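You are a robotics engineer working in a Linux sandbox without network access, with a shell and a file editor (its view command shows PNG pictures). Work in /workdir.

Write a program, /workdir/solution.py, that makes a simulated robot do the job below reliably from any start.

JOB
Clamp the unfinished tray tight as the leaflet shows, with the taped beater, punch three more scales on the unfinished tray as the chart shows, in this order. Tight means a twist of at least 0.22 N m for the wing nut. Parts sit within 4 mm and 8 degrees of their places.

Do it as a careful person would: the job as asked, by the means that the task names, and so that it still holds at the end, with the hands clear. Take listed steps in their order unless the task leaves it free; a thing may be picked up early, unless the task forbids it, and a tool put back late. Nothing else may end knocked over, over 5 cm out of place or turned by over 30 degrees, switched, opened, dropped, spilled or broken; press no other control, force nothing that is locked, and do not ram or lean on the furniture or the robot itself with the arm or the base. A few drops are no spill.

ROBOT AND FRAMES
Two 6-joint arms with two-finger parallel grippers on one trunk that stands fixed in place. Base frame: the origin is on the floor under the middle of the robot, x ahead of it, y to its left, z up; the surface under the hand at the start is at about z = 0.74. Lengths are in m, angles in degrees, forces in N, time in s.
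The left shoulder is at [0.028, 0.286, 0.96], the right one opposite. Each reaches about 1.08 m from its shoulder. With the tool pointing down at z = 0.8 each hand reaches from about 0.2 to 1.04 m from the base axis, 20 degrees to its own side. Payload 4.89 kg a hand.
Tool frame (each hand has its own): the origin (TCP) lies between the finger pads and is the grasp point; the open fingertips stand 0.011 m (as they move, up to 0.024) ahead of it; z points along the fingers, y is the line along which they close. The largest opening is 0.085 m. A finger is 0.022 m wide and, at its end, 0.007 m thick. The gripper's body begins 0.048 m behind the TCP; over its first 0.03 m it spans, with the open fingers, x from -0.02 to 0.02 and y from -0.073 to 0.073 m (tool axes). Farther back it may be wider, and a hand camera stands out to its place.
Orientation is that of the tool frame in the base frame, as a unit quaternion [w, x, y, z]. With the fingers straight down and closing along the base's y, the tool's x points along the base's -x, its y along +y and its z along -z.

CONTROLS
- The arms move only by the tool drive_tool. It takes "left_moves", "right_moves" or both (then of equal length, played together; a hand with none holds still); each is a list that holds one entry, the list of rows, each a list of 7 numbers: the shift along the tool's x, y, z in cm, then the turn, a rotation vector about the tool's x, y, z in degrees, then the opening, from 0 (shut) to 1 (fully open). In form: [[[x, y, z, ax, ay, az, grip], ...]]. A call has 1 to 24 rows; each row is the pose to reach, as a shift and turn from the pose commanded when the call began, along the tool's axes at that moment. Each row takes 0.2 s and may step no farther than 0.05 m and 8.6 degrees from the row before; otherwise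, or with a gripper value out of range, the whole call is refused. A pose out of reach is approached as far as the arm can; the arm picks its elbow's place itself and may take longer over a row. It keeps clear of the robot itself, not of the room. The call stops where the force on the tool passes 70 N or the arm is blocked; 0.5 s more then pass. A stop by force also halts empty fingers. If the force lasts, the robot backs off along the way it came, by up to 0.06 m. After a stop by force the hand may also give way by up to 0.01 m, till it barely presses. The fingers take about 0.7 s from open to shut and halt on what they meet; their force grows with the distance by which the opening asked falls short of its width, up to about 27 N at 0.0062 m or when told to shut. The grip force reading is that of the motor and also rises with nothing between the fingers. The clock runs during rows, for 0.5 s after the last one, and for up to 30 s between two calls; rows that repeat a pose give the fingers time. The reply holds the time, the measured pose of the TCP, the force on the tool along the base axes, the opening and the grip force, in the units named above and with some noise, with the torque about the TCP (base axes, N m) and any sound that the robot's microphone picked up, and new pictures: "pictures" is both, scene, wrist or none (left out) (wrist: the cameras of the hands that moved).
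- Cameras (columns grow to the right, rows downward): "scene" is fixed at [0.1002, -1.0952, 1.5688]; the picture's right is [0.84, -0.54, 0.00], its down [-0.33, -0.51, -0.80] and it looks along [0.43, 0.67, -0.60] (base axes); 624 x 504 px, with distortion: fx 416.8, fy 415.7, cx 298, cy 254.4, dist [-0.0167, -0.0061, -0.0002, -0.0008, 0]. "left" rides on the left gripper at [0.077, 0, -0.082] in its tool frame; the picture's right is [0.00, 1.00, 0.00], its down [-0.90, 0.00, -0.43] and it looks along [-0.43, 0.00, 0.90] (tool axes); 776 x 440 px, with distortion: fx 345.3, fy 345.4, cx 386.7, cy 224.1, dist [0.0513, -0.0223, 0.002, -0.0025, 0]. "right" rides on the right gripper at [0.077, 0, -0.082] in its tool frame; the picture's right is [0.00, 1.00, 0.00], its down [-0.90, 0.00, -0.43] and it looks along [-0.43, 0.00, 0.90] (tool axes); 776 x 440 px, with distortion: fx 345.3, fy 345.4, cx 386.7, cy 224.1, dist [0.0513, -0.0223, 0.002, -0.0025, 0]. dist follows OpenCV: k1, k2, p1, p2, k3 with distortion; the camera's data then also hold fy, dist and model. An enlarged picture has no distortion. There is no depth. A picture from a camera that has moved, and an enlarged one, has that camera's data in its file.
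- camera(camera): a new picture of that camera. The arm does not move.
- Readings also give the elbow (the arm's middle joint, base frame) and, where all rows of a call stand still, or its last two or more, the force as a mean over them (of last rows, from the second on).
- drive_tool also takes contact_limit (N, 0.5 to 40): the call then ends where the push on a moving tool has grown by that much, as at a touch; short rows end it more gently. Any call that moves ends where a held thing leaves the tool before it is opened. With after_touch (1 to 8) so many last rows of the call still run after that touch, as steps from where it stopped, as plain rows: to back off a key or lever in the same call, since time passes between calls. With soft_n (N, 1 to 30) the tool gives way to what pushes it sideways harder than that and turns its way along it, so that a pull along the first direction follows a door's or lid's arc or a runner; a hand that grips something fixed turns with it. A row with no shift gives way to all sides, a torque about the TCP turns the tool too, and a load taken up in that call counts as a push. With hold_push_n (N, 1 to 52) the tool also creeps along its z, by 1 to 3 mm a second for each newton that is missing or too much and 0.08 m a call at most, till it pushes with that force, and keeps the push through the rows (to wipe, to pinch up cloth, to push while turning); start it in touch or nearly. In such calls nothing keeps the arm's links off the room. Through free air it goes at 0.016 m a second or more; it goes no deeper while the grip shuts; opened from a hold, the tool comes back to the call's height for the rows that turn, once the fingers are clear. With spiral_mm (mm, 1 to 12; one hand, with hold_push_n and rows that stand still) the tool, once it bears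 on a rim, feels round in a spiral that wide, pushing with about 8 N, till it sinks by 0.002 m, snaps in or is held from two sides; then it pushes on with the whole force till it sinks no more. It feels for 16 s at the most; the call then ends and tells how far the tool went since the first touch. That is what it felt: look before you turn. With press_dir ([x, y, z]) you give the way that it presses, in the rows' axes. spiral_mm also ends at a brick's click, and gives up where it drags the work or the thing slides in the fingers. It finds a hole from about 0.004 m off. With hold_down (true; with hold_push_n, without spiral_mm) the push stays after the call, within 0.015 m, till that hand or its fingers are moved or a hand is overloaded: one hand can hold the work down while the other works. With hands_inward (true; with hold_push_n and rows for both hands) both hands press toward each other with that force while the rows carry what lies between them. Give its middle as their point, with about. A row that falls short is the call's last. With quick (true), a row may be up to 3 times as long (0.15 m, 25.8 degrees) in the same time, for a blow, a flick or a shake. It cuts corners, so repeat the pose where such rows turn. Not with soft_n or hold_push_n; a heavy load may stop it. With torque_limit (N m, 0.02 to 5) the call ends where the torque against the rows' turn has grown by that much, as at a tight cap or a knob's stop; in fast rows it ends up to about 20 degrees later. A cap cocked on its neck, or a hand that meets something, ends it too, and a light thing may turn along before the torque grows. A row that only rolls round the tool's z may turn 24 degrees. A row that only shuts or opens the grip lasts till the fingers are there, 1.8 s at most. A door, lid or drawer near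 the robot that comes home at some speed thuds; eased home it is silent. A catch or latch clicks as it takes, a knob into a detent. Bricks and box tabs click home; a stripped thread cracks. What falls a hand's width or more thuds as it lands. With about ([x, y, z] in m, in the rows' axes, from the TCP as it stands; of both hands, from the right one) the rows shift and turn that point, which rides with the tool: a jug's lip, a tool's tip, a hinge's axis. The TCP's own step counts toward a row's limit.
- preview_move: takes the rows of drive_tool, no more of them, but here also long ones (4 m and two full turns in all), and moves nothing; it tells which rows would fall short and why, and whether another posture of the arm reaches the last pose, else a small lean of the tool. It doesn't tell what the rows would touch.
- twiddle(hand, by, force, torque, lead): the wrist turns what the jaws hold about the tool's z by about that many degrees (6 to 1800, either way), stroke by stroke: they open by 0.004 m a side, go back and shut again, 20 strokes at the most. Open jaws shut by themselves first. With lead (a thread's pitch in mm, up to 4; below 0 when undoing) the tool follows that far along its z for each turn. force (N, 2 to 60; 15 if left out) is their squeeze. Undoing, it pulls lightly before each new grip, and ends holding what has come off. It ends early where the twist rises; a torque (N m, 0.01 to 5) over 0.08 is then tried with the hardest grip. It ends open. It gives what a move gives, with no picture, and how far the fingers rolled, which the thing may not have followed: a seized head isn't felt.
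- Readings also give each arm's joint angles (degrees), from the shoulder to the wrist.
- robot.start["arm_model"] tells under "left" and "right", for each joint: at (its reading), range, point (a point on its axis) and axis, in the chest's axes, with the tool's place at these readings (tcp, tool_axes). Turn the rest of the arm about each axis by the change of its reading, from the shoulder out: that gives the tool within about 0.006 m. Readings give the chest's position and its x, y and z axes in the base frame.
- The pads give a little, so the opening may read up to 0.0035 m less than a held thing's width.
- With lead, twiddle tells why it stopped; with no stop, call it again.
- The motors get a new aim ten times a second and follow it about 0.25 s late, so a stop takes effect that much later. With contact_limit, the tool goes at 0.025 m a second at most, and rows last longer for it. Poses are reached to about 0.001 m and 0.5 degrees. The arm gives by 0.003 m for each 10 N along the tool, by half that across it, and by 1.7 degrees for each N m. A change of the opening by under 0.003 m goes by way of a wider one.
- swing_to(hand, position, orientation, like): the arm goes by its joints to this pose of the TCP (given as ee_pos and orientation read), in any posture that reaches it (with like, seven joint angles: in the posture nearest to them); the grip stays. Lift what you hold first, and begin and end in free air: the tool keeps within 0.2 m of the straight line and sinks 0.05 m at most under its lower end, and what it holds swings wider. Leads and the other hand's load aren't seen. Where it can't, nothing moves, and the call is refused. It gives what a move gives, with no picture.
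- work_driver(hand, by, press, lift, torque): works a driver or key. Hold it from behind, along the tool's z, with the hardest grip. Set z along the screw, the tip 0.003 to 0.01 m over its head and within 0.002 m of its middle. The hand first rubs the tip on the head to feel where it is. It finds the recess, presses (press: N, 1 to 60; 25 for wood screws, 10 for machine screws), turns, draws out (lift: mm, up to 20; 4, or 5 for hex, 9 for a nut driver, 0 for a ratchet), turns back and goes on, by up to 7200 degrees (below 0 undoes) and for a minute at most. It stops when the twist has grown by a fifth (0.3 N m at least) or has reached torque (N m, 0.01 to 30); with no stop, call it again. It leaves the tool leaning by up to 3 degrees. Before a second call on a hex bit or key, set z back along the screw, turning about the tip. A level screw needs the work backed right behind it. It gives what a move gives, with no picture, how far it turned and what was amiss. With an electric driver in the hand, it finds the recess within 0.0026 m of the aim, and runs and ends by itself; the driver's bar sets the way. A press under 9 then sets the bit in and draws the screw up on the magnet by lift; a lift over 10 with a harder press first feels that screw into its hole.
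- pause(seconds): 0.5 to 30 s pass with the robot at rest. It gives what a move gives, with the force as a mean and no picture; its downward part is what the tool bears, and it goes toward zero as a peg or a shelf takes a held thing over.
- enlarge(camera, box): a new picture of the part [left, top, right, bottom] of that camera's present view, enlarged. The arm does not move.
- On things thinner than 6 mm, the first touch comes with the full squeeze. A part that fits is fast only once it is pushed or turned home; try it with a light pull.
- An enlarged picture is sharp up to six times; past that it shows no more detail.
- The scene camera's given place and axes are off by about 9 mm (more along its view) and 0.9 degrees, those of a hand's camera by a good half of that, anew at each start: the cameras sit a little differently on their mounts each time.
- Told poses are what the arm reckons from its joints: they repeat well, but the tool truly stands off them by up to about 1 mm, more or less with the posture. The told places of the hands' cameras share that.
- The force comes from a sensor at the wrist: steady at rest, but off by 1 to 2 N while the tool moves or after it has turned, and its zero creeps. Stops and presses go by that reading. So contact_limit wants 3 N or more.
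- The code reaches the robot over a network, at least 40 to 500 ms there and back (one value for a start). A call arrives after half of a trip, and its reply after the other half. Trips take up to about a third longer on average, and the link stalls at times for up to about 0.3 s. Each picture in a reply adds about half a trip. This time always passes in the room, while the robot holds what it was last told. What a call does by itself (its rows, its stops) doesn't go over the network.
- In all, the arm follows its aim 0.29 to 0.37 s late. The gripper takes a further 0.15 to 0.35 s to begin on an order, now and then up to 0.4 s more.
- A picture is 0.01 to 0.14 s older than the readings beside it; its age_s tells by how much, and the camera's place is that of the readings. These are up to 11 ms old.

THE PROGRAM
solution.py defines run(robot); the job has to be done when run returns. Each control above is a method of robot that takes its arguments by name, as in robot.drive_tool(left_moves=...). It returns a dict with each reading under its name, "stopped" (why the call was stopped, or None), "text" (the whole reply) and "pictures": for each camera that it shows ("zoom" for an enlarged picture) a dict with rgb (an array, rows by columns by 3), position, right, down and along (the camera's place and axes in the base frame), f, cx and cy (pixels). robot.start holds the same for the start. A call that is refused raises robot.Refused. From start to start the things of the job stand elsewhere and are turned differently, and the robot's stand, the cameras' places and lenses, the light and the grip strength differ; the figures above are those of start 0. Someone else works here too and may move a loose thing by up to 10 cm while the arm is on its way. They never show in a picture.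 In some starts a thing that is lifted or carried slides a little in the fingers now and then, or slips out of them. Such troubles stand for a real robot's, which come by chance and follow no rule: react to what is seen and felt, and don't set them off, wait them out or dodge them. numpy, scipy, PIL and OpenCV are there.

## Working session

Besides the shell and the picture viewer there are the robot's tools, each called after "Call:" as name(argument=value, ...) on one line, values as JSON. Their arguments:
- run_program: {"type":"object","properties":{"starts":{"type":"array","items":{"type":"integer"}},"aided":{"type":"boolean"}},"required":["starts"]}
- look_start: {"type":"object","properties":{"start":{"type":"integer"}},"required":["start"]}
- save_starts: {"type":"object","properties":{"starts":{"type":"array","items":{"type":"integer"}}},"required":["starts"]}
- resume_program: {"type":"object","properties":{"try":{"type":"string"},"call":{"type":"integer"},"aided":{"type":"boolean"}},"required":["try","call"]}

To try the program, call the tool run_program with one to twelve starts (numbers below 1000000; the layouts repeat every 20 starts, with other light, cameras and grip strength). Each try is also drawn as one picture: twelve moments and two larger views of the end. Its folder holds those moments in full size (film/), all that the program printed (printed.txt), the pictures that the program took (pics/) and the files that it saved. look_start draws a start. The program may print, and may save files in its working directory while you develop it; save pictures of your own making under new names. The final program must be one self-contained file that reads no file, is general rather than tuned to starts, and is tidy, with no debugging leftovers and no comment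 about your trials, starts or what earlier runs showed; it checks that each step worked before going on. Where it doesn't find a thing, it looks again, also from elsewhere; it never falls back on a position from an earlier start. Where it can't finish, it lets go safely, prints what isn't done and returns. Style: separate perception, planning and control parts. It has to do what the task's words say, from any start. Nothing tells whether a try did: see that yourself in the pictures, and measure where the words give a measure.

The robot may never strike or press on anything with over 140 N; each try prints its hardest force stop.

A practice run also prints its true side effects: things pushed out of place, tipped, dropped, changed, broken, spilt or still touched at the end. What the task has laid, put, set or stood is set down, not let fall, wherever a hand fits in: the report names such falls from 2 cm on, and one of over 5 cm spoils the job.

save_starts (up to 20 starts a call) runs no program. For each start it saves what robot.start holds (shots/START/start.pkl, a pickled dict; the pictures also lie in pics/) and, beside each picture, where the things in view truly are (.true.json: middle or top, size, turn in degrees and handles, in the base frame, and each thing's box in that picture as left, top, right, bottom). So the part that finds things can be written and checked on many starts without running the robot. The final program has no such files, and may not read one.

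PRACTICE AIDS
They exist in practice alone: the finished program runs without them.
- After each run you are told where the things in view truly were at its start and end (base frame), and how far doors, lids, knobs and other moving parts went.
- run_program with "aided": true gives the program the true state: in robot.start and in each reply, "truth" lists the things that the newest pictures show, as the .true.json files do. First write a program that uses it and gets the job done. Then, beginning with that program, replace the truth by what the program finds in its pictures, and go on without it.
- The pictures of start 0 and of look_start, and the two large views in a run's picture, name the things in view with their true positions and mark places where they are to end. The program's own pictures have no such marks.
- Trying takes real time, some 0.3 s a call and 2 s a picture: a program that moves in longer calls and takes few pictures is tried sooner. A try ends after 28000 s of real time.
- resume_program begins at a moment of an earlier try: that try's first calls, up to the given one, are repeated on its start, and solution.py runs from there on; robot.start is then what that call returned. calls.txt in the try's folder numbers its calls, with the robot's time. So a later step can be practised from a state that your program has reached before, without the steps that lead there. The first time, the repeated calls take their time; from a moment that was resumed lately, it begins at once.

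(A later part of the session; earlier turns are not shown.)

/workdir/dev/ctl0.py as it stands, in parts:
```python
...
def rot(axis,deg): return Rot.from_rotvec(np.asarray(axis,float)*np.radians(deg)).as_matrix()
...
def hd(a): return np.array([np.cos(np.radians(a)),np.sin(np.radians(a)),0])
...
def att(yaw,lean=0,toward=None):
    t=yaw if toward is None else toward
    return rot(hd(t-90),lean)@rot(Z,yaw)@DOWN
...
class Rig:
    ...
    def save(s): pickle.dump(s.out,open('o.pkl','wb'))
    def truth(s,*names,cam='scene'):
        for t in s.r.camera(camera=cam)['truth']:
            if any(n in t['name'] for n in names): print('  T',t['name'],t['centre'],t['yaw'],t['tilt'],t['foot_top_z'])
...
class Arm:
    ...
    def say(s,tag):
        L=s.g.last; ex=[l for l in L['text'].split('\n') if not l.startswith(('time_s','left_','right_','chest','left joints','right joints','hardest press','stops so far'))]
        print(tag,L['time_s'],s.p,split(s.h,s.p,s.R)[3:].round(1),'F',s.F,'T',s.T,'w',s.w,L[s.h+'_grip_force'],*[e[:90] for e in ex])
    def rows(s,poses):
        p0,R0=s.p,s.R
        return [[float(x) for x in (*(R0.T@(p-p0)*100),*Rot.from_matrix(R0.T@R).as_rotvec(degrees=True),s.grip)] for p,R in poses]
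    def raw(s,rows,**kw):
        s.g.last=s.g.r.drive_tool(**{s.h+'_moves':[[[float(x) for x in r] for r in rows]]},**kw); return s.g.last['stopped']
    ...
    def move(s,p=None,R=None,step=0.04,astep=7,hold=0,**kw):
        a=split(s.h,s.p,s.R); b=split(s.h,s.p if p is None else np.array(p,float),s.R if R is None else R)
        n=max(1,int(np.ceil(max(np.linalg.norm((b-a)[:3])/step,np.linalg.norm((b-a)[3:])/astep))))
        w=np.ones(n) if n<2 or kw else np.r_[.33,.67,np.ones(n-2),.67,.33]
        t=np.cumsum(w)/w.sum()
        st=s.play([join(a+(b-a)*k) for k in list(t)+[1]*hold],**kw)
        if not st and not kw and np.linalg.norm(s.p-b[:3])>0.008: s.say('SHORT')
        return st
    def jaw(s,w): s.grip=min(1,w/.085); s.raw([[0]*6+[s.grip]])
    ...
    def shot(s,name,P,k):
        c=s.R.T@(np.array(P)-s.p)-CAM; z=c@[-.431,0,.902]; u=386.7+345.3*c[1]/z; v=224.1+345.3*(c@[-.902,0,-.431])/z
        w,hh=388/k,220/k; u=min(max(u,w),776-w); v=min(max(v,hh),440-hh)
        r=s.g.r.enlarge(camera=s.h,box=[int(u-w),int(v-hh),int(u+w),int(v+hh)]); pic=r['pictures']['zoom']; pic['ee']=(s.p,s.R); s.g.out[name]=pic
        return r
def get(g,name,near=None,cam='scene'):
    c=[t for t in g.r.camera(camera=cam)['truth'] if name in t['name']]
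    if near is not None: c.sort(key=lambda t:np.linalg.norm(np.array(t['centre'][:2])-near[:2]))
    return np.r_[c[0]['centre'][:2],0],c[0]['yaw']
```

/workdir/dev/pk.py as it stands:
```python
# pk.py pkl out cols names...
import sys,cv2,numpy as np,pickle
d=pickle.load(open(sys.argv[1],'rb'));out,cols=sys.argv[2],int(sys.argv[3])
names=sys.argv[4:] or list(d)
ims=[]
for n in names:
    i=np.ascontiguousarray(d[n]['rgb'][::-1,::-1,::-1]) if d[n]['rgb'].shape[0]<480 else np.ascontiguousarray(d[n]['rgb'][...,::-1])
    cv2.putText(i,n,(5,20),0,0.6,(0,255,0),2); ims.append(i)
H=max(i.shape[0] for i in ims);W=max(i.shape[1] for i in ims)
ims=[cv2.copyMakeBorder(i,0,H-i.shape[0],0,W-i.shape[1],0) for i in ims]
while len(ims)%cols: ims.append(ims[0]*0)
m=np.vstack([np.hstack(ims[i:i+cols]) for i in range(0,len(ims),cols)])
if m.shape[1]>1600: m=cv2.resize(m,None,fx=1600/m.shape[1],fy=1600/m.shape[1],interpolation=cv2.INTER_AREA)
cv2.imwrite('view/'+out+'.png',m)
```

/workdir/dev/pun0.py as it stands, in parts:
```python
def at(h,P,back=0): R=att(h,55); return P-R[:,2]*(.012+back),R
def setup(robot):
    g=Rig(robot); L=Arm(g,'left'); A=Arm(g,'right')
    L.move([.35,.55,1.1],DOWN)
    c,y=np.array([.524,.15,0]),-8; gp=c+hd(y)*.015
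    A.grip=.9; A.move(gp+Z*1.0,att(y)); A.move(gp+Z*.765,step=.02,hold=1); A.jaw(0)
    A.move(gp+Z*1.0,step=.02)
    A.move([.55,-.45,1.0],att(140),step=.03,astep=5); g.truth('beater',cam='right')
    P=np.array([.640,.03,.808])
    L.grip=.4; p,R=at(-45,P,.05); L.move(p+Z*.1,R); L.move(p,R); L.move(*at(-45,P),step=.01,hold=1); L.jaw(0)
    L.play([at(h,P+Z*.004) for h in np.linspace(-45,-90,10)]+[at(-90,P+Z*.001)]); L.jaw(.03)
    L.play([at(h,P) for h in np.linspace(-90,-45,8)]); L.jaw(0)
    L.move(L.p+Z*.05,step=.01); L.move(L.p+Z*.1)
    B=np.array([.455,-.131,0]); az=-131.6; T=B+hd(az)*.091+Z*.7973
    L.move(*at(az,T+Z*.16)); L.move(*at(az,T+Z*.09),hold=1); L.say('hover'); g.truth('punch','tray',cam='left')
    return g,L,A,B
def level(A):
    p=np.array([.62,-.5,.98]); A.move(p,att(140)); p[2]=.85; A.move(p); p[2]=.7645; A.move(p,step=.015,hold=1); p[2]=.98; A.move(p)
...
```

```bash
cd /workdir; python dev/pk.py runs/026_start8/o.pkl a 2; head -18 runs/026_start8/printed.txt
```

```text
  T taped beater [0.566, -0.462, 0.988] 140.0 6 [0.955, 1.021]
hover 740.8 [ 0.4016 -0.1909  0.8943] [ -41.6   36.3 -131.5] F [-1.6 -3.1  1. ] T [-0.09  0.01 -0.11] w 0.0122 27.9
  T unfinished tray [0.455, -0.131, 0.805] -89.0 0 [0.784, 0.826]
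  T orange punch [0.396, -0.197, 0.875] -131.0 3 [0.827, 0.923]
hold 764.3 [ 0.4021 -0.1933  0.8638] [ -41.3   36.1 -130.7] F [-0.4  0.4  3.7] T [ 0.04 -0.01 -0.01] w 0.0122 28.0
touch 770.4 [ 0.3146 -0.313   0.9107] [58.1 68.6 50.2] F [ 0.4  0.6 -2.8] T [ 0.06 -0.18  0.11] w 0.0469 27.6 stopped in row 10 (right hand): the force on the tool changed by as much as was asked; the
  T taped beater [0.294, -0.321, 0.911] 49.0 90 [0.885, 0.936]
hit 774.9 [ 0.3151 -0.3115  1.0105] [58.  68.5 49.7] F [ 0.4  0.6 -3.3] T [ 0.03 -0.09  0.08] w 0.0469 27.7
  T taped beater [0.294, -0.319, 1.011] 49.0 90 [0.986, 1.035]
  T orange punch [0.397, -0.199, 0.843] -131.0 2 [0.795, 0.891]
hold 785.3 [ 0.4026 -0.1932  0.8638] [ -41.9   35.8 -130.6] F [-0.2  0.3  2.6] T [-0.01  0.03  0.03] w 0.0122 28.0
touch 790.8 [ 0.3148 -0.3127  0.9096] [58.  68.7 50.4] F [ 0.3  0.5 -3. ] T [ 0.28 -0.09  0.11] w 0.0473 28.4 stopped in row 10 (right hand): the force on the tool changed by as much as was asked; the
  T taped beater [0.294, -0.32, 0.909] 49.0 90 [0.882, 0.936]
hit 796.0 [ 0.3154 -0.3114  1.0249] [57.6 69.1 50. ] F [ 0.  -0.2 -5.2] T [ 0.19  0.1  -0.07] w 0.0469 27.6
  T taped beater [0.294, -0.32, 1.025] 49.0 90 [1.001, 1.049]
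  T orange punch [0.398, -0.199, 0.843] -130.0 3 [0.795, 0.891]
hold 808.3 [ 0.4023 -0.1933  0.8628] [ -41.7   35.7 -130.6] F [-0.3  0.1  0. ] T [-0.02 -0.01  0.04] w 0.0133 0.0
touch 814.5 [ 0.3152 -0.3126  0.9055] [57.6 69.1 50. ] F [ 0.2 -0.3 -3.8] T [ 0.06 -0.06 -0.02] w 0.0469 27.8
```

View /workdir/view/a.png

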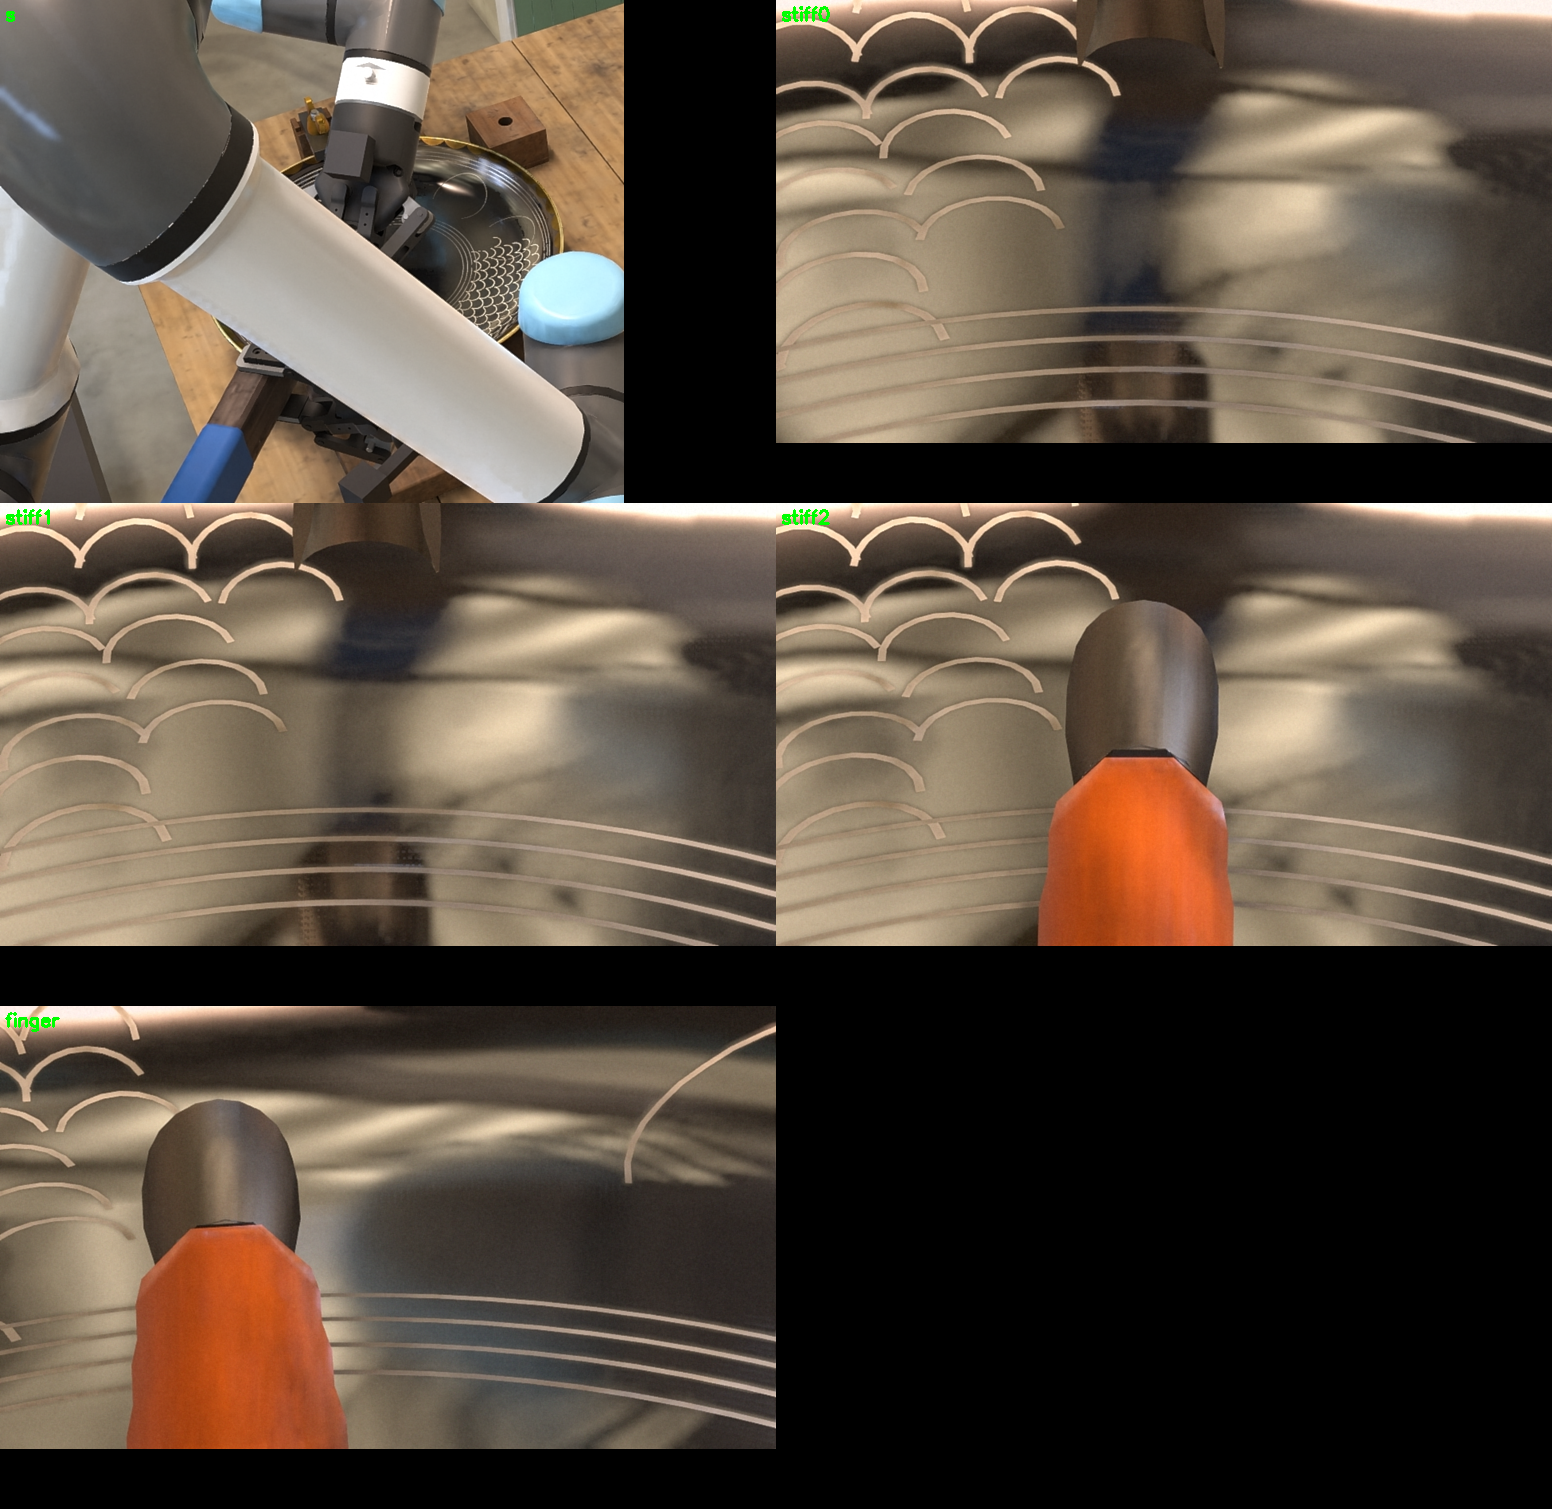

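```bash
cd /workdir; python - <<'E'
import cv2,numpy as np
ims=[cv2.imread(f'runs/0{n}_start8/film.png')[600:] for n in(21,22,25,26)]
cv2.imwrite('view/a.png',np.vstack(ims))
E
ls runs/026_start8/pics | tail -20; cat runs/026_start8/pics/$(ls runs/026_start8/pics | grep json | tail -1)
```

```text
442_zoom.json
442_zoom.png
445_scene.json
445_scene.png
449_zoom.json
449_zoom.png
457_scene.json
457_scene.png
458_scene.json
458_scene.png
459_zoom.json
459_zoom.png
462_scene.json
462_scene.png
466_zoom.json
466_zoom.png
467_left.json
467_left.png
486_zoom.json
486_zoom.png
{"position": [0.4766, -0.1093, 0.8492], "right": [0.6585, -0.7526, 0.0033], "down": [-0.1273, -0.1071, 0.986], "along": [-0.7417, -0.6497, -0.1663], "f": 1386.7, "cx": 385.8, "cy": 588.9, "age_s": 0.039}
```

View /workdir/view/a.png

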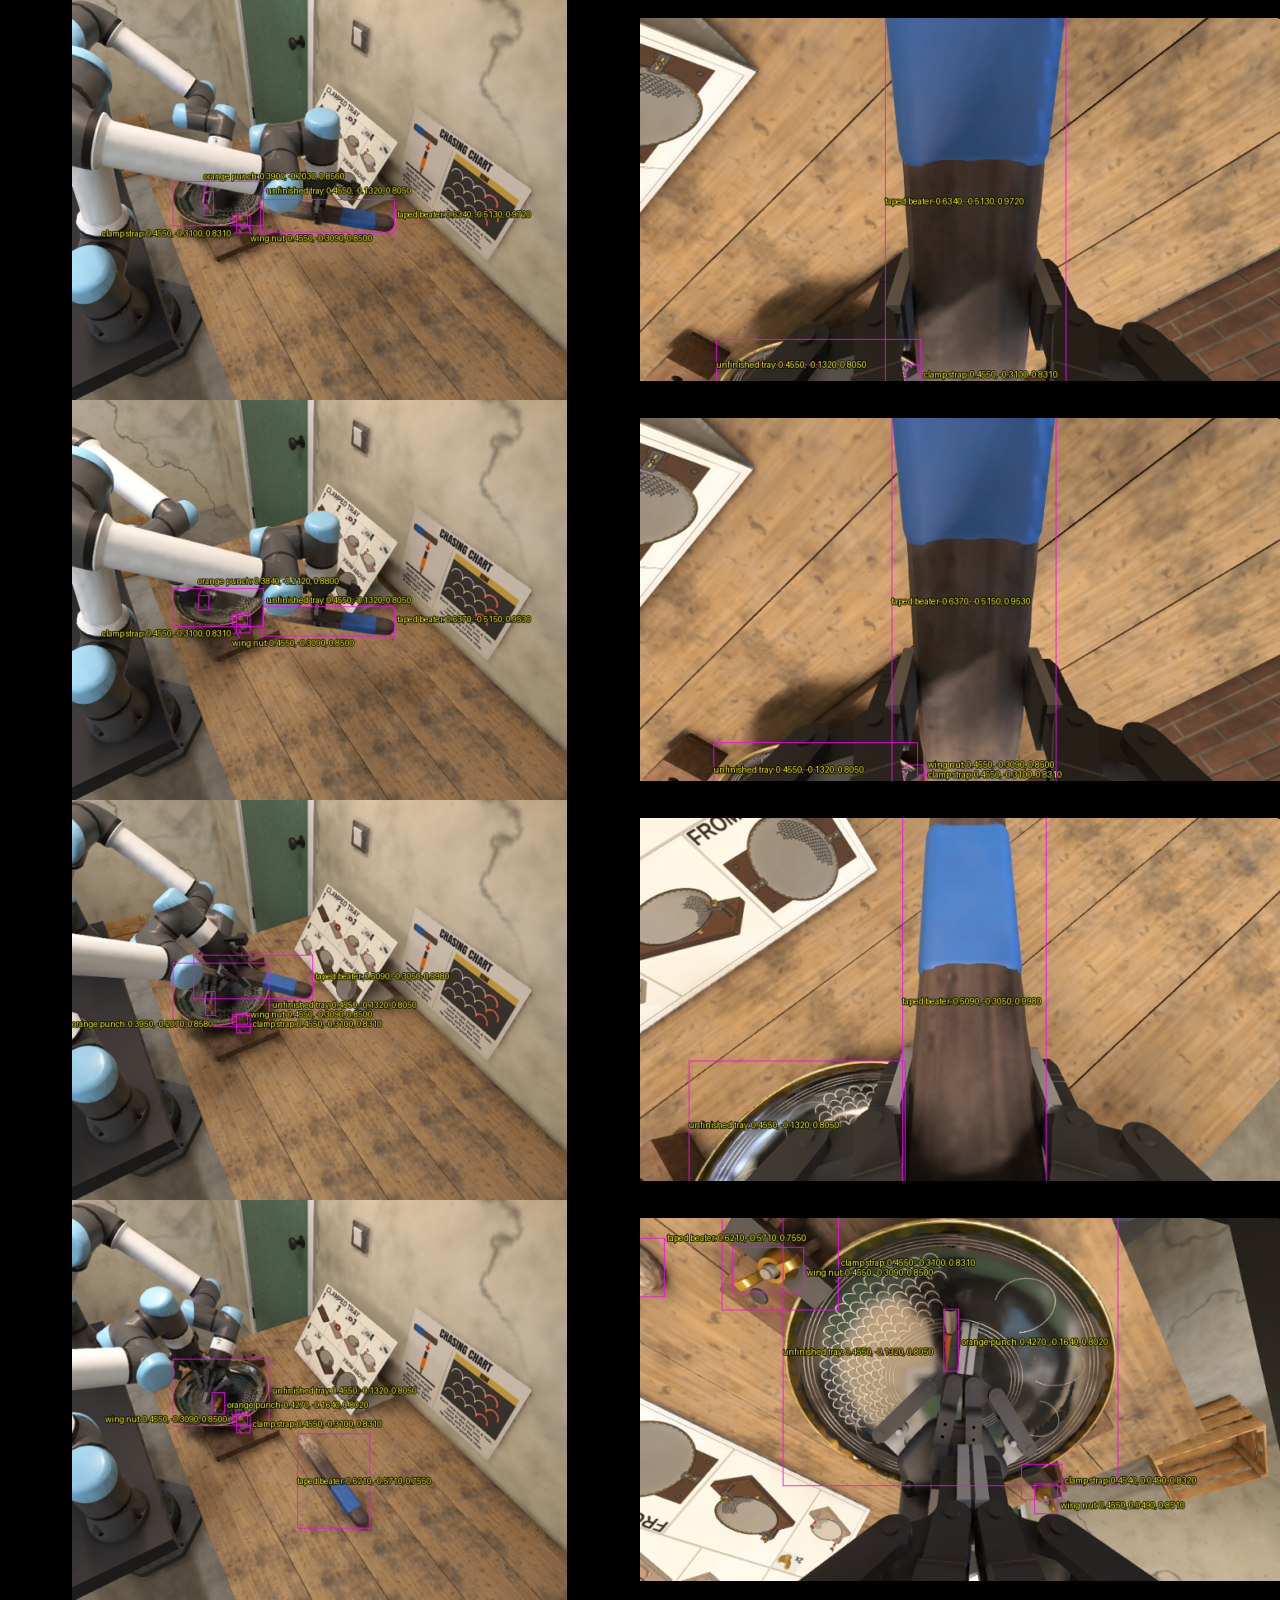

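```bash
cd /workdir; cat dev/ctl0.py dev/pun0.py > solution.py; sed -i 's/gp=c+hd(y)\*.015/gp=c-hd(y)*.02/' solution.py; cat >> solution.py <<'E'
def run(robot):
    g,L,A,B=setup(robot); level(A)
    def place(az,r):
        T=B+hd(az)*r+Z*.795
        L.move(*at(az,T+Z*.1),hold=1); L.move(L.p-Z*.044,step=.002,contact_limit=3); L.move(L.p-Z*.001)
        return T
    def see(T,n): L.move(L.p+Z*.02,hold=1); L.shot(n,T,3)
    A.move([.4,-.4,1.05],att(50))
    for i,(az,r,h) in enumerate(((-130.5,.091,60),(-132.3,.1144,60),(-130.4,.13,60),(-100,.04,90),(-5,.091,85),(-8.7,.1222,85))):
        R=att(h,90,h+90); A.move([.4,-.4,1.1],R)
        T=place(az,r)
        tr=robot.camera(camera='scene')['truth']+robot.camera(camera='left')['truth']
        b=[t for t in tr if 'beater' in t['name']][0]; pu=[t for t in tr if 'punch' in t['name']][0]
        p=A.p+np.r_[pu['centre'][:2],pu['foot_top_z'][1]+.0235]-(b['centre']+hd(b['yaw'])*.15)
        ps=[(p+Z*z,rot(hd(h-90),a)@R) for z,a in [(.25,40),(.115,17),(-.02,-6),(-.02,-6),(.1,10)]]
        for k in range(3):
            A.move(*ps[0]); t=g.last['time_s']; A.raw(A.rows(ps[1:]),quick=True)
        print(round(g.last['time_s']-t,1),end=' '); A.say('hit'); g.truth('beater','punch'); see(T,f'm{i}')
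    g.save()
E
```

```text
(no output)
```

Call:
resume_program(try="014_start8", call=340, aided=true)

```text
start 8: the program ran to its end; ended at 919 s after 116 calls; force stops 0; side effects: bench punch is still touched; picture: runs/027_start8/film.png
truly, at the start (base frame, m): ring pad middle [0.694, -0.155, 0.747], turned -172.0 degrees; unfinished tray middle [0.729, -0.612, 0.761], turned -92.0 degrees; clamp strap middle [0.304, -0.046, 0.746], turned -41.0 degrees; clamp strap middle [0.349, -0.402, 0.746], turned -36.0 degrees; wing nut middle [0.294, 0.052, 0.753], turned 45.0 degrees; wing nut middle [0.454, -0.404, 0.753], turned 147.0 degrees; taped beater middle [0.524, 0.15, 0.755], turned -8.0 degrees; orange punch middle [0.639, 0.03, 0.796], turned 0.0 degrees; clamping leaflet middle [0.914, -0.184, 0.873], turned -90.0 degrees
truly, at the end (base frame, m): unfinished tray middle [0.455, -0.133, 0.805], turned -89.0 degrees; clamp strap middle [0.455, -0.31, 0.831], turned -90.0 degrees; wing nut middle [0.455, -0.309, 0.85], turned -21.0 degrees; taped beater middle [0.587, -0.301, 1.021], turned 93.0 degrees; orange punch middle [0.574, -0.149, 0.869], turned -9.0 degrees; clamping leaflet middle [0.914, -0.184, 0.873], turned -90.0 degrees
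  T taped beater [0.535, -0.437, 0.988] 140.0 4 [0.959, 1.017]
hover 740.8 [ 0.4015 -0.1914  0.8938] [ -41.3   36.5 -131.8] F [-1.7 -3.   1.2] T [-0.09  0.   -0.1 ] w 0.0122 27.7
  T unfinished tray [0.455, -0.131, 0.805] -89.0 0 [0.784, 0.826]
  T orange punch [0.396, -0.198, 0.875] -131.0 4 [0.826, 0.923]
2.4 hit 780.2 [ 0.3563 -0.3705  1.0148] [45.3 77.8 69.7] F [ 1.5  1.7 -4.5] T [0.06 0.11 0.17] w 0.0473 27.6
  T taped beater [0.351, -0.344, 1.018] 72.0 88 [0.965, 1.071]
  T orange punch [0.397, -0.198, 0.843] -130.0 4 [0.795, 0.891]
2.5 hit 806.0 [ 0.3384 -0.3833  1.0182] [44.9 77.6 70. ] F [ 1.3  1.6 -4.5] T [0.05 0.12 0.13] w 0.0469 27.1
  T taped beater [0.335, -0.355, 1.022] 72.0 88 [0.968, 1.076]
  T orange punch [0.379, -0.214, 0.846] -132.0 5 [0.798, 0.894]
2.6 hit 830.9 [ 0.3296 -0.3994  1.0267] [45.6 78.  69.9] F [ 1.6  1.3 -4.3] T [0.07 0.09 0.13] w 0.0469 27.6
  T taped beater [0.327, -0.378, 1.029] 70.0 89 [0.976, 1.083]
  T orange punch [0.372, -0.228, 0.854] -130.0 4 [0.806, 0.903]
2.4 hit 859.6 [ 0.4871 -0.3338  1.0147] [  0.2  89.9 100. ] F [ 0.   1.7 -4.8] T [0.06 0.2  0.04] w 0.0469 27.3
  T taped beater [0.476, -0.322, 1.016] 99.0 88 [0.962, 1.071]
  T orange punch [0.448, -0.169, 0.843] -100.0 5 [0.795, 0.891]
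2.7 hit 890.0 [ 0.5657 -0.2938  1.015 ] [ 8.1 89.5 95.3] F [ 0.8  0.9 -4.9] T [ 0.12  0.2  -0.06] w 0.0469 27.4
  T taped beater [0.557, -0.294, 1.014] 94.0 89 [0.96, 1.069]
  T orange punch [0.544, -0.138, 0.843] -5.0 5 [0.794, 0.891]
SHORT 904.2 [ 0.5813 -0.3035  1.1674] [  7.6  89.6 122.7] F [ 1.6  0.7 -4.2] T [ 0.08  0.06 -0.06] w 0.0469 27.6 right hand out of reach, approached as far as the arm can: row 8 (row 8: joint 3 at its en
SHORT 909.1 [ 0.5916 -0.2979  1.1405] [  8.3  89.4 118.3] F [ 1.5  1.7 -4.1] T [0.1  0.06 0.06] w 0.0469 28.2 right hand out of reach, approached as far as the arm can: row 6 (row 6: joint 3 at its en
SHORT 913.9 [ 0.5914 -0.2989  1.1399] [  7.7  89.9 119.2] F [ 1.9  1.1 -4.6] T [ 0.09  0.13 -0.02] w 0.0469 27.6 right hand out of reach, approached as far as the arm can: row 6 (row 6: joint 3 at its en
2.7 hit 916.6 [ 0.5933 -0.2982  1.0216] [ 7.9 89.5 94.9] F [ 1.1  1.4 -3.8] T [0.12 0.07 0.05] w 0.0469 27.8
  T taped beater [0.587, -0.301, 1.02] 93.0 88 [0.966, 1.075]
  T orange punch [0.574, -0.149, 0.849] -9.0 2 [0.801, 0.897]
```

```bash
cd /workdir; python dev/pk.py runs/027_start8/o.pkl a 2
```

```text
(no output)
```

View /workdir/view/a.png

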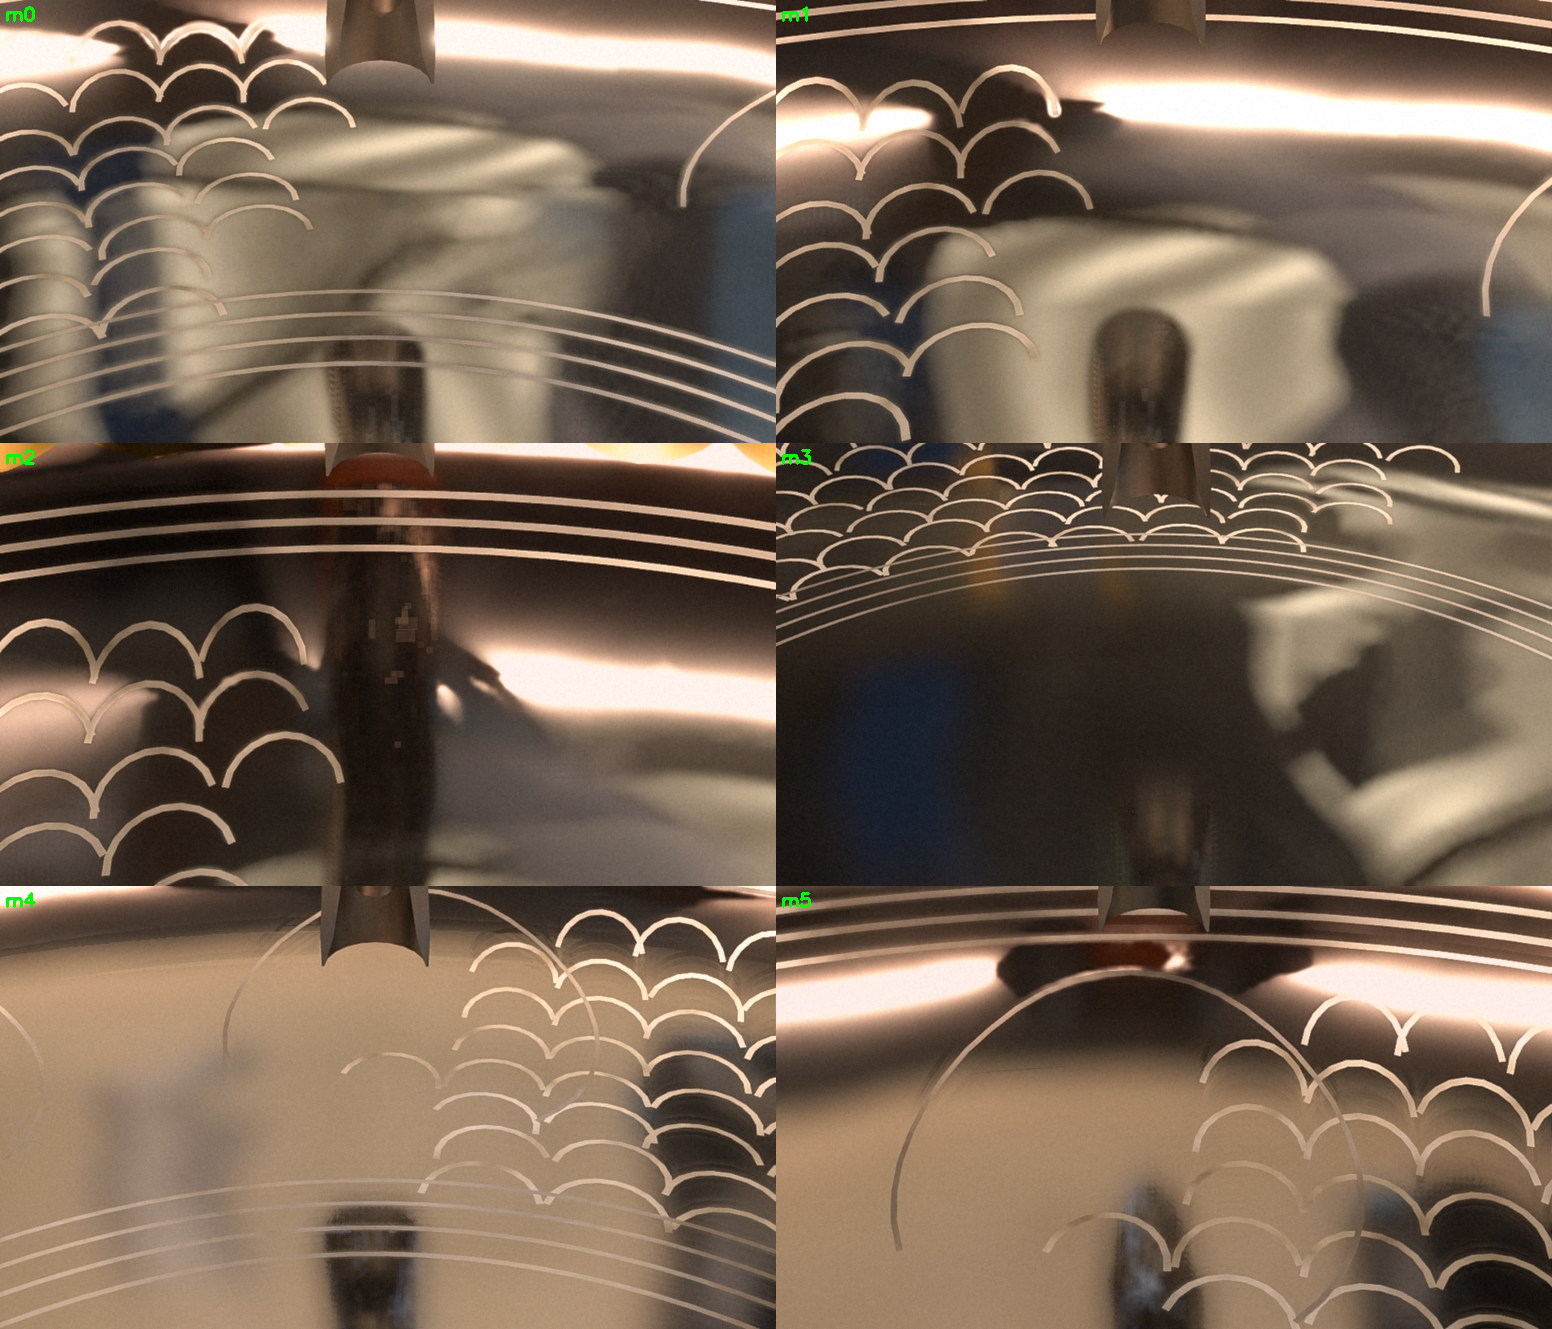

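```bash
cd /workdir; cat dev/ctl0.py dev/pun0.py > solution.py; cat >> solution.py <<'E'
def run(robot):
    g,L,A,B=setup(robot)
    def place(T):
        T=np.r_[T,.795]; az=-90
        L.move(*at(az,T+Z*.1),hold=1); L.move(L.p-Z*.044,step=.002,contact_limit=3); L.move(L.p-Z*.001)
        return T
    def see(T,n): g.truth('beater','punch'); L.move(L.p+Z*.02,hold=1); L.shot(n,T,3)
    def regrip(off):
        p=np.array([.55,-.55,1]); A.move(A.p+Z*.05); A.move(p,att(20)); p[2]=.85; A.move(p); p[2]=.767; A.move(p,step=.015); A.jaw(.08); c,y=get(g,'beater',cam='right'); A.move(c+hd(y)*off+Z*.762,att(y),hold=1); A.jaw(0); A.move(A.p+Z*.3,step=.025); g.truth('beater',cam='right')
    def swing(p,yaw,path):
        ps=[(p+Z*h,att(yaw,a)) for h,a in path]
        A.move(*ps[0],step=.025,hold=1); g.truth('beater',cam='right'); t=g.last['time_s']; A.raw(A.rows(ps[1:]),quick=True); print(len(ps)-1,g.last['time_s']-t); A.say('hit')
    regrip(-.03); T=place([.51,-.17]); p=T-hd(15)*.18; p[2]=.913
    swing(p,15,[(.28,44),(.135,20),(-.01,-4),(-.04,-28),(.1,-10)]); see(T,'long')
    regrip(.06); T=place([.495,-.17]); p=T-hd(0)*.045-Y*.005; p[2]=.913
    swing(p,0,[(.245,0),(.1,0),(-.045,0),(-.03,0),(.1,0)]); see(T,'heavy')
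    regrip(.02); T=place([.48,-.17]); p=T-hd(0)*.08-Y*.008; p[2]=1.3
    A.move(p,att(0),hold=2); g.truth('beater',cam='right'); A.jaw(.085); A.say('drop'); print(g.last['text'][-300:]); see(T,'drop')
    A.jaw(0); R=att(90,15)
    T=place([.465,-.16]); p=T.copy(); p[2]=.93; A.move(p+Z*.1,R); A.move(p-Y*.006); A.move(A.p-Z*.04,step=.002,contact_limit=5); A.say('touch'); q=A.p+Z*.1
    A.move(q,hold=1); A.raw(A.rows([(q-Z*.13,R)]*2+[(q,R)]),quick=True); A.say('hit'); A.move(q); see(T,'finger')
    g.save()
E
```

```text
(no output)
```

Call:
resume_program(try="014_start8", call=340, aided=true)

```text
start 8: the program ran to its end; ended at 884 s after 95 calls; force stops 1, the hardest at 70 N; side effects: bench punch tipped; picture: runs/028_start8/film.png
truly, at the start (base frame, m): ring pad middle [0.694, -0.155, 0.747], turned -172.0 degrees; unfinished tray middle [0.729, -0.612, 0.761], turned -92.0 degrees; clamp strap middle [0.304, -0.046, 0.746], turned -41.0 degrees; clamp strap middle [0.349, -0.402, 0.746], turned -36.0 degrees; wing nut middle [0.294, 0.052, 0.753], turned 45.0 degrees; wing nut middle [0.454, -0.404, 0.753], turned 147.0 degrees; taped beater middle [0.524, 0.15, 0.755], turned -8.0 degrees; orange punch middle [0.639, 0.03, 0.796], turned 0.0 degrees; clamping leaflet middle [0.914, -0.184, 0.873], turned -90.0 degrees
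truly, at the end (base frame, m): unfinished tray middle [0.455, -0.131, 0.805], turned -89.0 degrees; clamp strap middle [0.455, -0.31, 0.831], turned -90.0 degrees; wing nut middle [0.455, -0.309, 0.85], turned -22.0 degrees; taped beater middle [0.384, -0.163, 0.829], turned -8.0 degrees; clamping leaflet middle [0.914, -0.184, 0.873], turned -90.0 degrees
  T taped beater [0.562, -0.459, 0.989] 140.0 0 [0.974, 1.005]
STOP 733.4 [0.6327 0.0371 0.8641] [-39. -39. -45.] F [ 0.2 -3.3 -0.2] T [-0.08  0.15  0.29] w 0.0 23.0 stopped in row 1 (left hand): the held thing left the tool; the commanded pose is now the 
hover 739.9 [ 0.401  -0.1918  0.893 ] [ -41.    36.6 -131.8] F [-1.6 -3.   1.7] T [-0.11  0.02 -0.1 ] w 0.0 22.4
  T unfinished tray [0.455, -0.131, 0.805] -89.0 0 [0.784, 0.826]
  T orange punch [0.535, 0.136, 0.746] 130.0 90 [0.739, 0.753]
  T taped beater [0.535, -0.555, 1.055] 20.0 0 [1.039, 1.07]
  T taped beater [0.362, -0.209, 1.208] 15.0 44 [1.072, 1.344]
4 2.0
hit 778.9 [ 0.3346 -0.217   1.0111] [-2.6 10.3 14.5] F [-0.3  0.4 -3.4] T [-0.04  0.08 -0.01] w 0.0469 28.5
  T taped beater [0.361, -0.21, 1.009] 14.0 7 [0.971, 1.046]
  T orange punch [0.535, 0.136, 0.746] 130.0 90 [0.739, 0.753]
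  T taped beater [0.579, -0.539, 1.054] 20.0 1 [1.037, 1.071]
  T taped beater [0.389, -0.176, 1.15] 0.0 1 [1.133, 1.167]
4 1.8999999999999773
hit 816.5 [ 0.4495 -0.1753  1.0122] [ 0.   0.1 -0.3] F [-0.5 -0.2 -3.6] T [ 0.03 -0.27 -0.02] w 0.0469 27.3
  T taped beater [0.392, -0.174, 0.982] 0.0 25 [0.894, 1.07]
  T orange punch [0.535, 0.136, 0.746] 130.0 90 [0.739, 0.753]
  T taped beater [0.494, -0.57, 1.055] 20.0 0 [1.04, 1.07]
  T taped beater [0.38, -0.178, 1.288] 0.0 4 [1.261, 1.315]
drop 853.2 [ 0.4002 -0.1781  1.3003] [0.3 0.  0.1] F [ 0.  -0.4 -0.1] T [0.08 0.   0.  ] w 0.0853 0.0 heard: thud
65.7, 89.7, 16.4]
right_elbow: [-0.002, -0.431, 1.3799]
right joints allow a turn about the tool's z of: [150.0, -190.0]
chest position: [-0.0001, 0.0, 0.9599]
chest axes: [[1.0, 0.0, 0.0], [0.0, 1.0, 0.0], [0.0, 0.0, 1.0]]
heard: thud
hardest press of base, trunk or arm so far: 83 N
stops so far: 1
  T taped beater [0.384, -0.164, 0.829] -8.0 8 [0.791, 0.868]
touch 876.9 [ 0.465  -0.1657  0.8918] [15.2 -0.3 89.9] F [ 0.2 -0.5  4.4] T [0.02 0.07 0.02] w 0.0 22.5
hit 880.2 [ 0.4686 -0.1654  0.892 ] [14.9  0.6 90.1] F [ 0.  -1.1  3.4] T [ 0.    0.06 -0.01] w 0.0139 0.6 stopped in row 3 (right hand): the force on the tool passed its limit at 70 N (the reading
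  T taped beater [0.384, -0.163, 0.829] -8.0 8 [0.791, 0.868]
```

```bash
cd /workdir; python dev/pk.py runs/028_start8/o.pkl a 2; head -12 runs/028_start8/printed.txt
```

```text
  T taped beater [0.562, -0.459, 0.989] 140.0 0 [0.974, 1.005]
STOP 733.4 [0.6327 0.0371 0.8641] [-39. -39. -45.] F [ 0.2 -3.3 -0.2] T [-0.08  0.15  0.29] w 0.0 23.0 stopped in row 1 (left hand): the held thing left the tool; the commanded pose is now the 
hover 739.9 [ 0.401  -0.1918  0.893 ] [ -41.    36.6 -131.8] F [-1.6 -3.   1.7] T [-0.11  0.02 -0.1 ] w 0.0 22.4
  T unfinished tray [0.455, -0.131, 0.805] -89.0 0 [0.784, 0.826]
  T orange punch [0.535, 0.136, 0.746] 130.0 90 [0.739, 0.753]
  T taped beater [0.535, -0.555, 1.055] 20.0 0 [1.039, 1.07]
  T taped beater [0.362, -0.209, 1.208] 15.0 44 [1.072, 1.344]
4 2.0
hit 778.9 [ 0.3346 -0.217   1.0111] [-2.6 10.3 14.5] F [-0.3  0.4 -3.4] T [-0.04  0.08 -0.01] w 0.0469 28.5
  T taped beater [0.361, -0.21, 1.009] 14.0 7 [0.971, 1.046]
  T orange punch [0.535, 0.136, 0.746] 130.0 90 [0.739, 0.753]
  T taped beater [0.579, -0.539, 1.054] 20.0 1 [1.037, 1.071]
```

View /workdir/view/a.png

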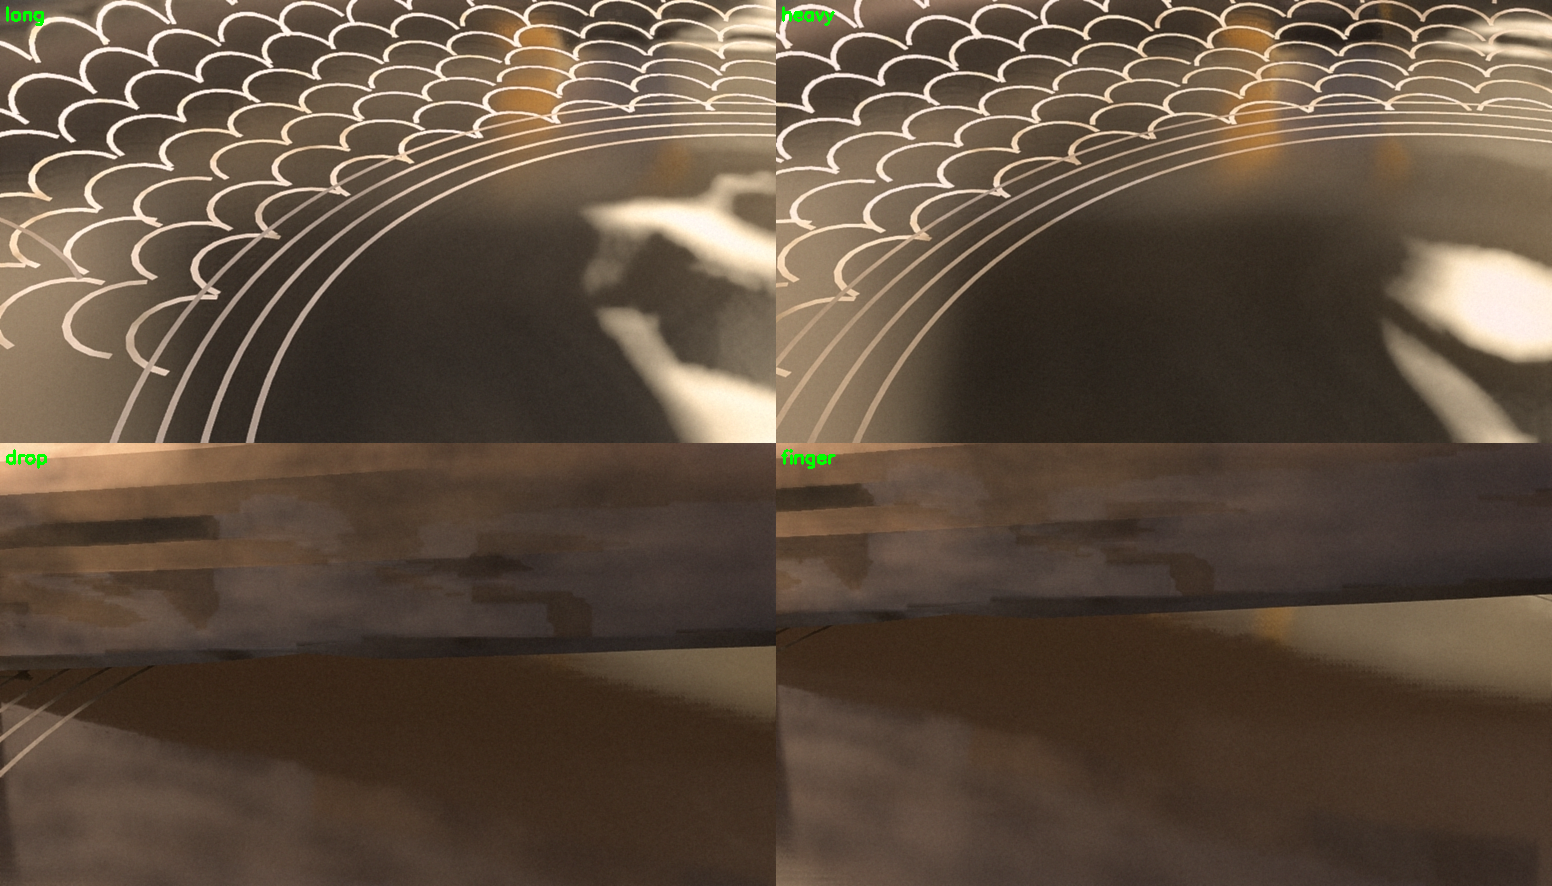

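Call:
resume_program(try="014_start8", call=340, aided=true)

```text
start 8: the program ran to its end; ended at 881 s after 93 calls; force stops 2, the hardest at 70 N; side effects: bench punch is still touched; the machine was left at fault (fault bench tray); picture: runs/029_start8/film.png
truly, at the start (base frame, m): ring pad middle [0.694, -0.155, 0.747], turned -172.0 degrees; unfinished tray middle [0.729, -0.612, 0.761], turned -92.0 degrees; clamp strap middle [0.304, -0.046, 0.746], turned -41.0 degrees; clamp strap middle [0.349, -0.402, 0.746], turned -36.0 degrees; wing nut middle [0.294, 0.052, 0.753], turned 45.0 degrees; wing nut middle [0.454, -0.404, 0.753], turned 147.0 degrees; taped beater middle [0.524, 0.15, 0.755], turned -8.0 degrees; orange punch middle [0.639, 0.03, 0.796], turned 0.0 degrees; clamping leaflet middle [0.914, -0.184, 0.873], turned -90.0 degrees
truly, at the end (base frame, m): unfinished tray middle [0.455, -0.132, 0.805], turned -89.0 degrees; clamp strap middle [0.455, -0.31, 0.831], turned -90.0 degrees; wing nut middle [0.455, -0.309, 0.85], turned -21.0 degrees; taped beater middle [0.341, -0.196, 0.835], turned -8.0 degrees; orange punch middle [0.465, -0.158, 0.863], turned -90.0 degrees; clamping leaflet middle [0.914, -0.184, 0.873], turned -90.0 degrees
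  T taped beater [0.562, -0.459, 0.988] 140.0 2 [0.968, 1.008]
hover 741.2 [ 0.4011 -0.1914  0.8948] [ -40.9   36.5 -132. ] F [-1.2 -2.9  1.5] T [-0.07  0.01 -0.12] w 0.0122 27.7
  T unfinished tray [0.455, -0.131, 0.805] -89.0 0 [0.784, 0.826]
  T orange punch [0.396, -0.198, 0.875] -132.0 2 [0.827, 0.923]
  T taped beater [0.535, -0.555, 1.055] 20.0 0 [1.039, 1.07]
  T taped beater [0.364, -0.209, 1.203] 15.0 40 [1.077, 1.329]
4 2.0
hit 779.1 [ 0.3367 -0.2164  1.0113] [-2.6 10.  14.6] F [-1.5  0.2 -3.3] T [ 0.   -0.12  0.  ] w 0.0469 27.5
  T taped beater [0.356, -0.211, 1.011] 15.0 12 [0.958, 1.064]
  T orange punch [0.51, -0.168, 0.843] -90.0 2 [0.795, 0.891]
  T taped beater [0.573, -0.539, 1.053] 20.0 2 [1.033, 1.074]
  T taped beater [0.389, -0.175, 1.15] 0.0 1 [1.13, 1.169]
4 1.6999999999999318
hit 815.3 [ 0.4548 -0.1743  0.9069] [-0.3  1.3 -0.1] F [-2.1 -0.5  1.2] T [ 0.08  0.06 -0.02] w 0.0469 27.1 stopped in row 4 (right hand): the force on the tool passed its limit at 70 N (the reading
  T taped beater [0.397, -0.174, 0.881] 0.0 21 [0.801, 0.96]
  T orange punch [0.496, -0.167, 0.843] -90.0 3 [0.795, 0.891]
SHORT 818.8 [ 0.4557 -0.1737  0.9556] [-0.3  1.3 -0.2] F [-0.4  0.1 -4.3] T [ 0.   -0.31  0.  ] w 0.0469 27.2
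  T taped beater [0.495, -0.572, 1.055] 20.0 0 [1.039, 1.07]
  T taped beater [0.381, -0.177, 1.293] 1.0 0 [1.277, 1.309]
drop 851.5 [ 0.4011 -0.1773  1.3   ] [-0.2  0.1  0.1] F [-0.6  0.2 -0.3] T [-0.01 -0.13 -0.02] w 0.0853 0.0 heard: thud, thud
elbow: [-0.0, -0.431, 1.381]
right joints allow a turn about the tool's z of: [150.0, -190.0]
chest position: [-0.0001, 0.0, 0.9599]
chest axes: [[1.0, 0.0, 0.0], [0.0, 1.0, 0.0], [0.0, 0.0, 1.0]]
heard: thud, thud
hardest press of base, trunk or arm so far: 83 N
stops so far: 2, the hardest at 70 N
  T taped beater [0.341, -0.196, 0.835] -8.0 11 [0.79, 0.881]
  T orange punch [0.48, -0.169, 0.843] -90.0 3 [0.795, 0.891]
touch 873.5 [ 0.4656 -0.1667  0.9139] [15.   0.1 89.9] F [-0.5 -0.5  0.7] T [ 0.05 -0.12 -0.03] w 0.0 17.9 stopped in row 11 (right hand): the force on the tool changed by as much as was asked; the
hit 876.8 [ 0.4676 -0.1659  0.914 ] [15.   1.1 90. ] F [-0.7 -0.9  2.4] T [-0.01 -0.06 -0.01] w 0.0 16.5 stopped in row 3 (right hand): the force on the tool passed its limit at 70 N (the reading
  T taped beater [0.341, -0.196, 0.835] -8.0 11 [0.79, 0.881]
  T orange punch [0.465, -0.158, 0.843] -90.0 4 [0.795, 0.891]
```

```bash
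cd /workdir; python dev/pk.py runs/029_start8/o.pkl a 2; head -12 runs/029_start8/printed.txt
```

```text
  T taped beater [0.562, -0.459, 0.988] 140.0 2 [0.968, 1.008]
hover 741.2 [ 0.4011 -0.1914  0.8948] [ -40.9   36.5 -132. ] F [-1.2 -2.9  1.5] T [-0.07  0.01 -0.12] w 0.0122 27.7
  T unfinished tray [0.455, -0.131, 0.805] -89.0 0 [0.784, 0.826]
  T orange punch [0.396, -0.198, 0.875] -132.0 2 [0.827, 0.923]
  T taped beater [0.535, -0.555, 1.055] 20.0 0 [1.039, 1.07]
  T taped beater [0.364, -0.209, 1.203] 15.0 40 [1.077, 1.329]
4 2.0
hit 779.1 [ 0.3367 -0.2164  1.0113] [-2.6 10.  14.6] F [-1.5  0.2 -3.3] T [ 0.   -0.12  0.  ] w 0.0469 27.5
  T taped beater [0.356, -0.211, 1.011] 15.0 12 [0.958, 1.064]
  T orange punch [0.51, -0.168, 0.843] -90.0 2 [0.795, 0.891]
  T taped beater [0.573, -0.539, 1.053] 20.0 2 [1.033, 1.074]
  T taped beater [0.389, -0.175, 1.15] 0.0 1 [1.13, 1.169]
```

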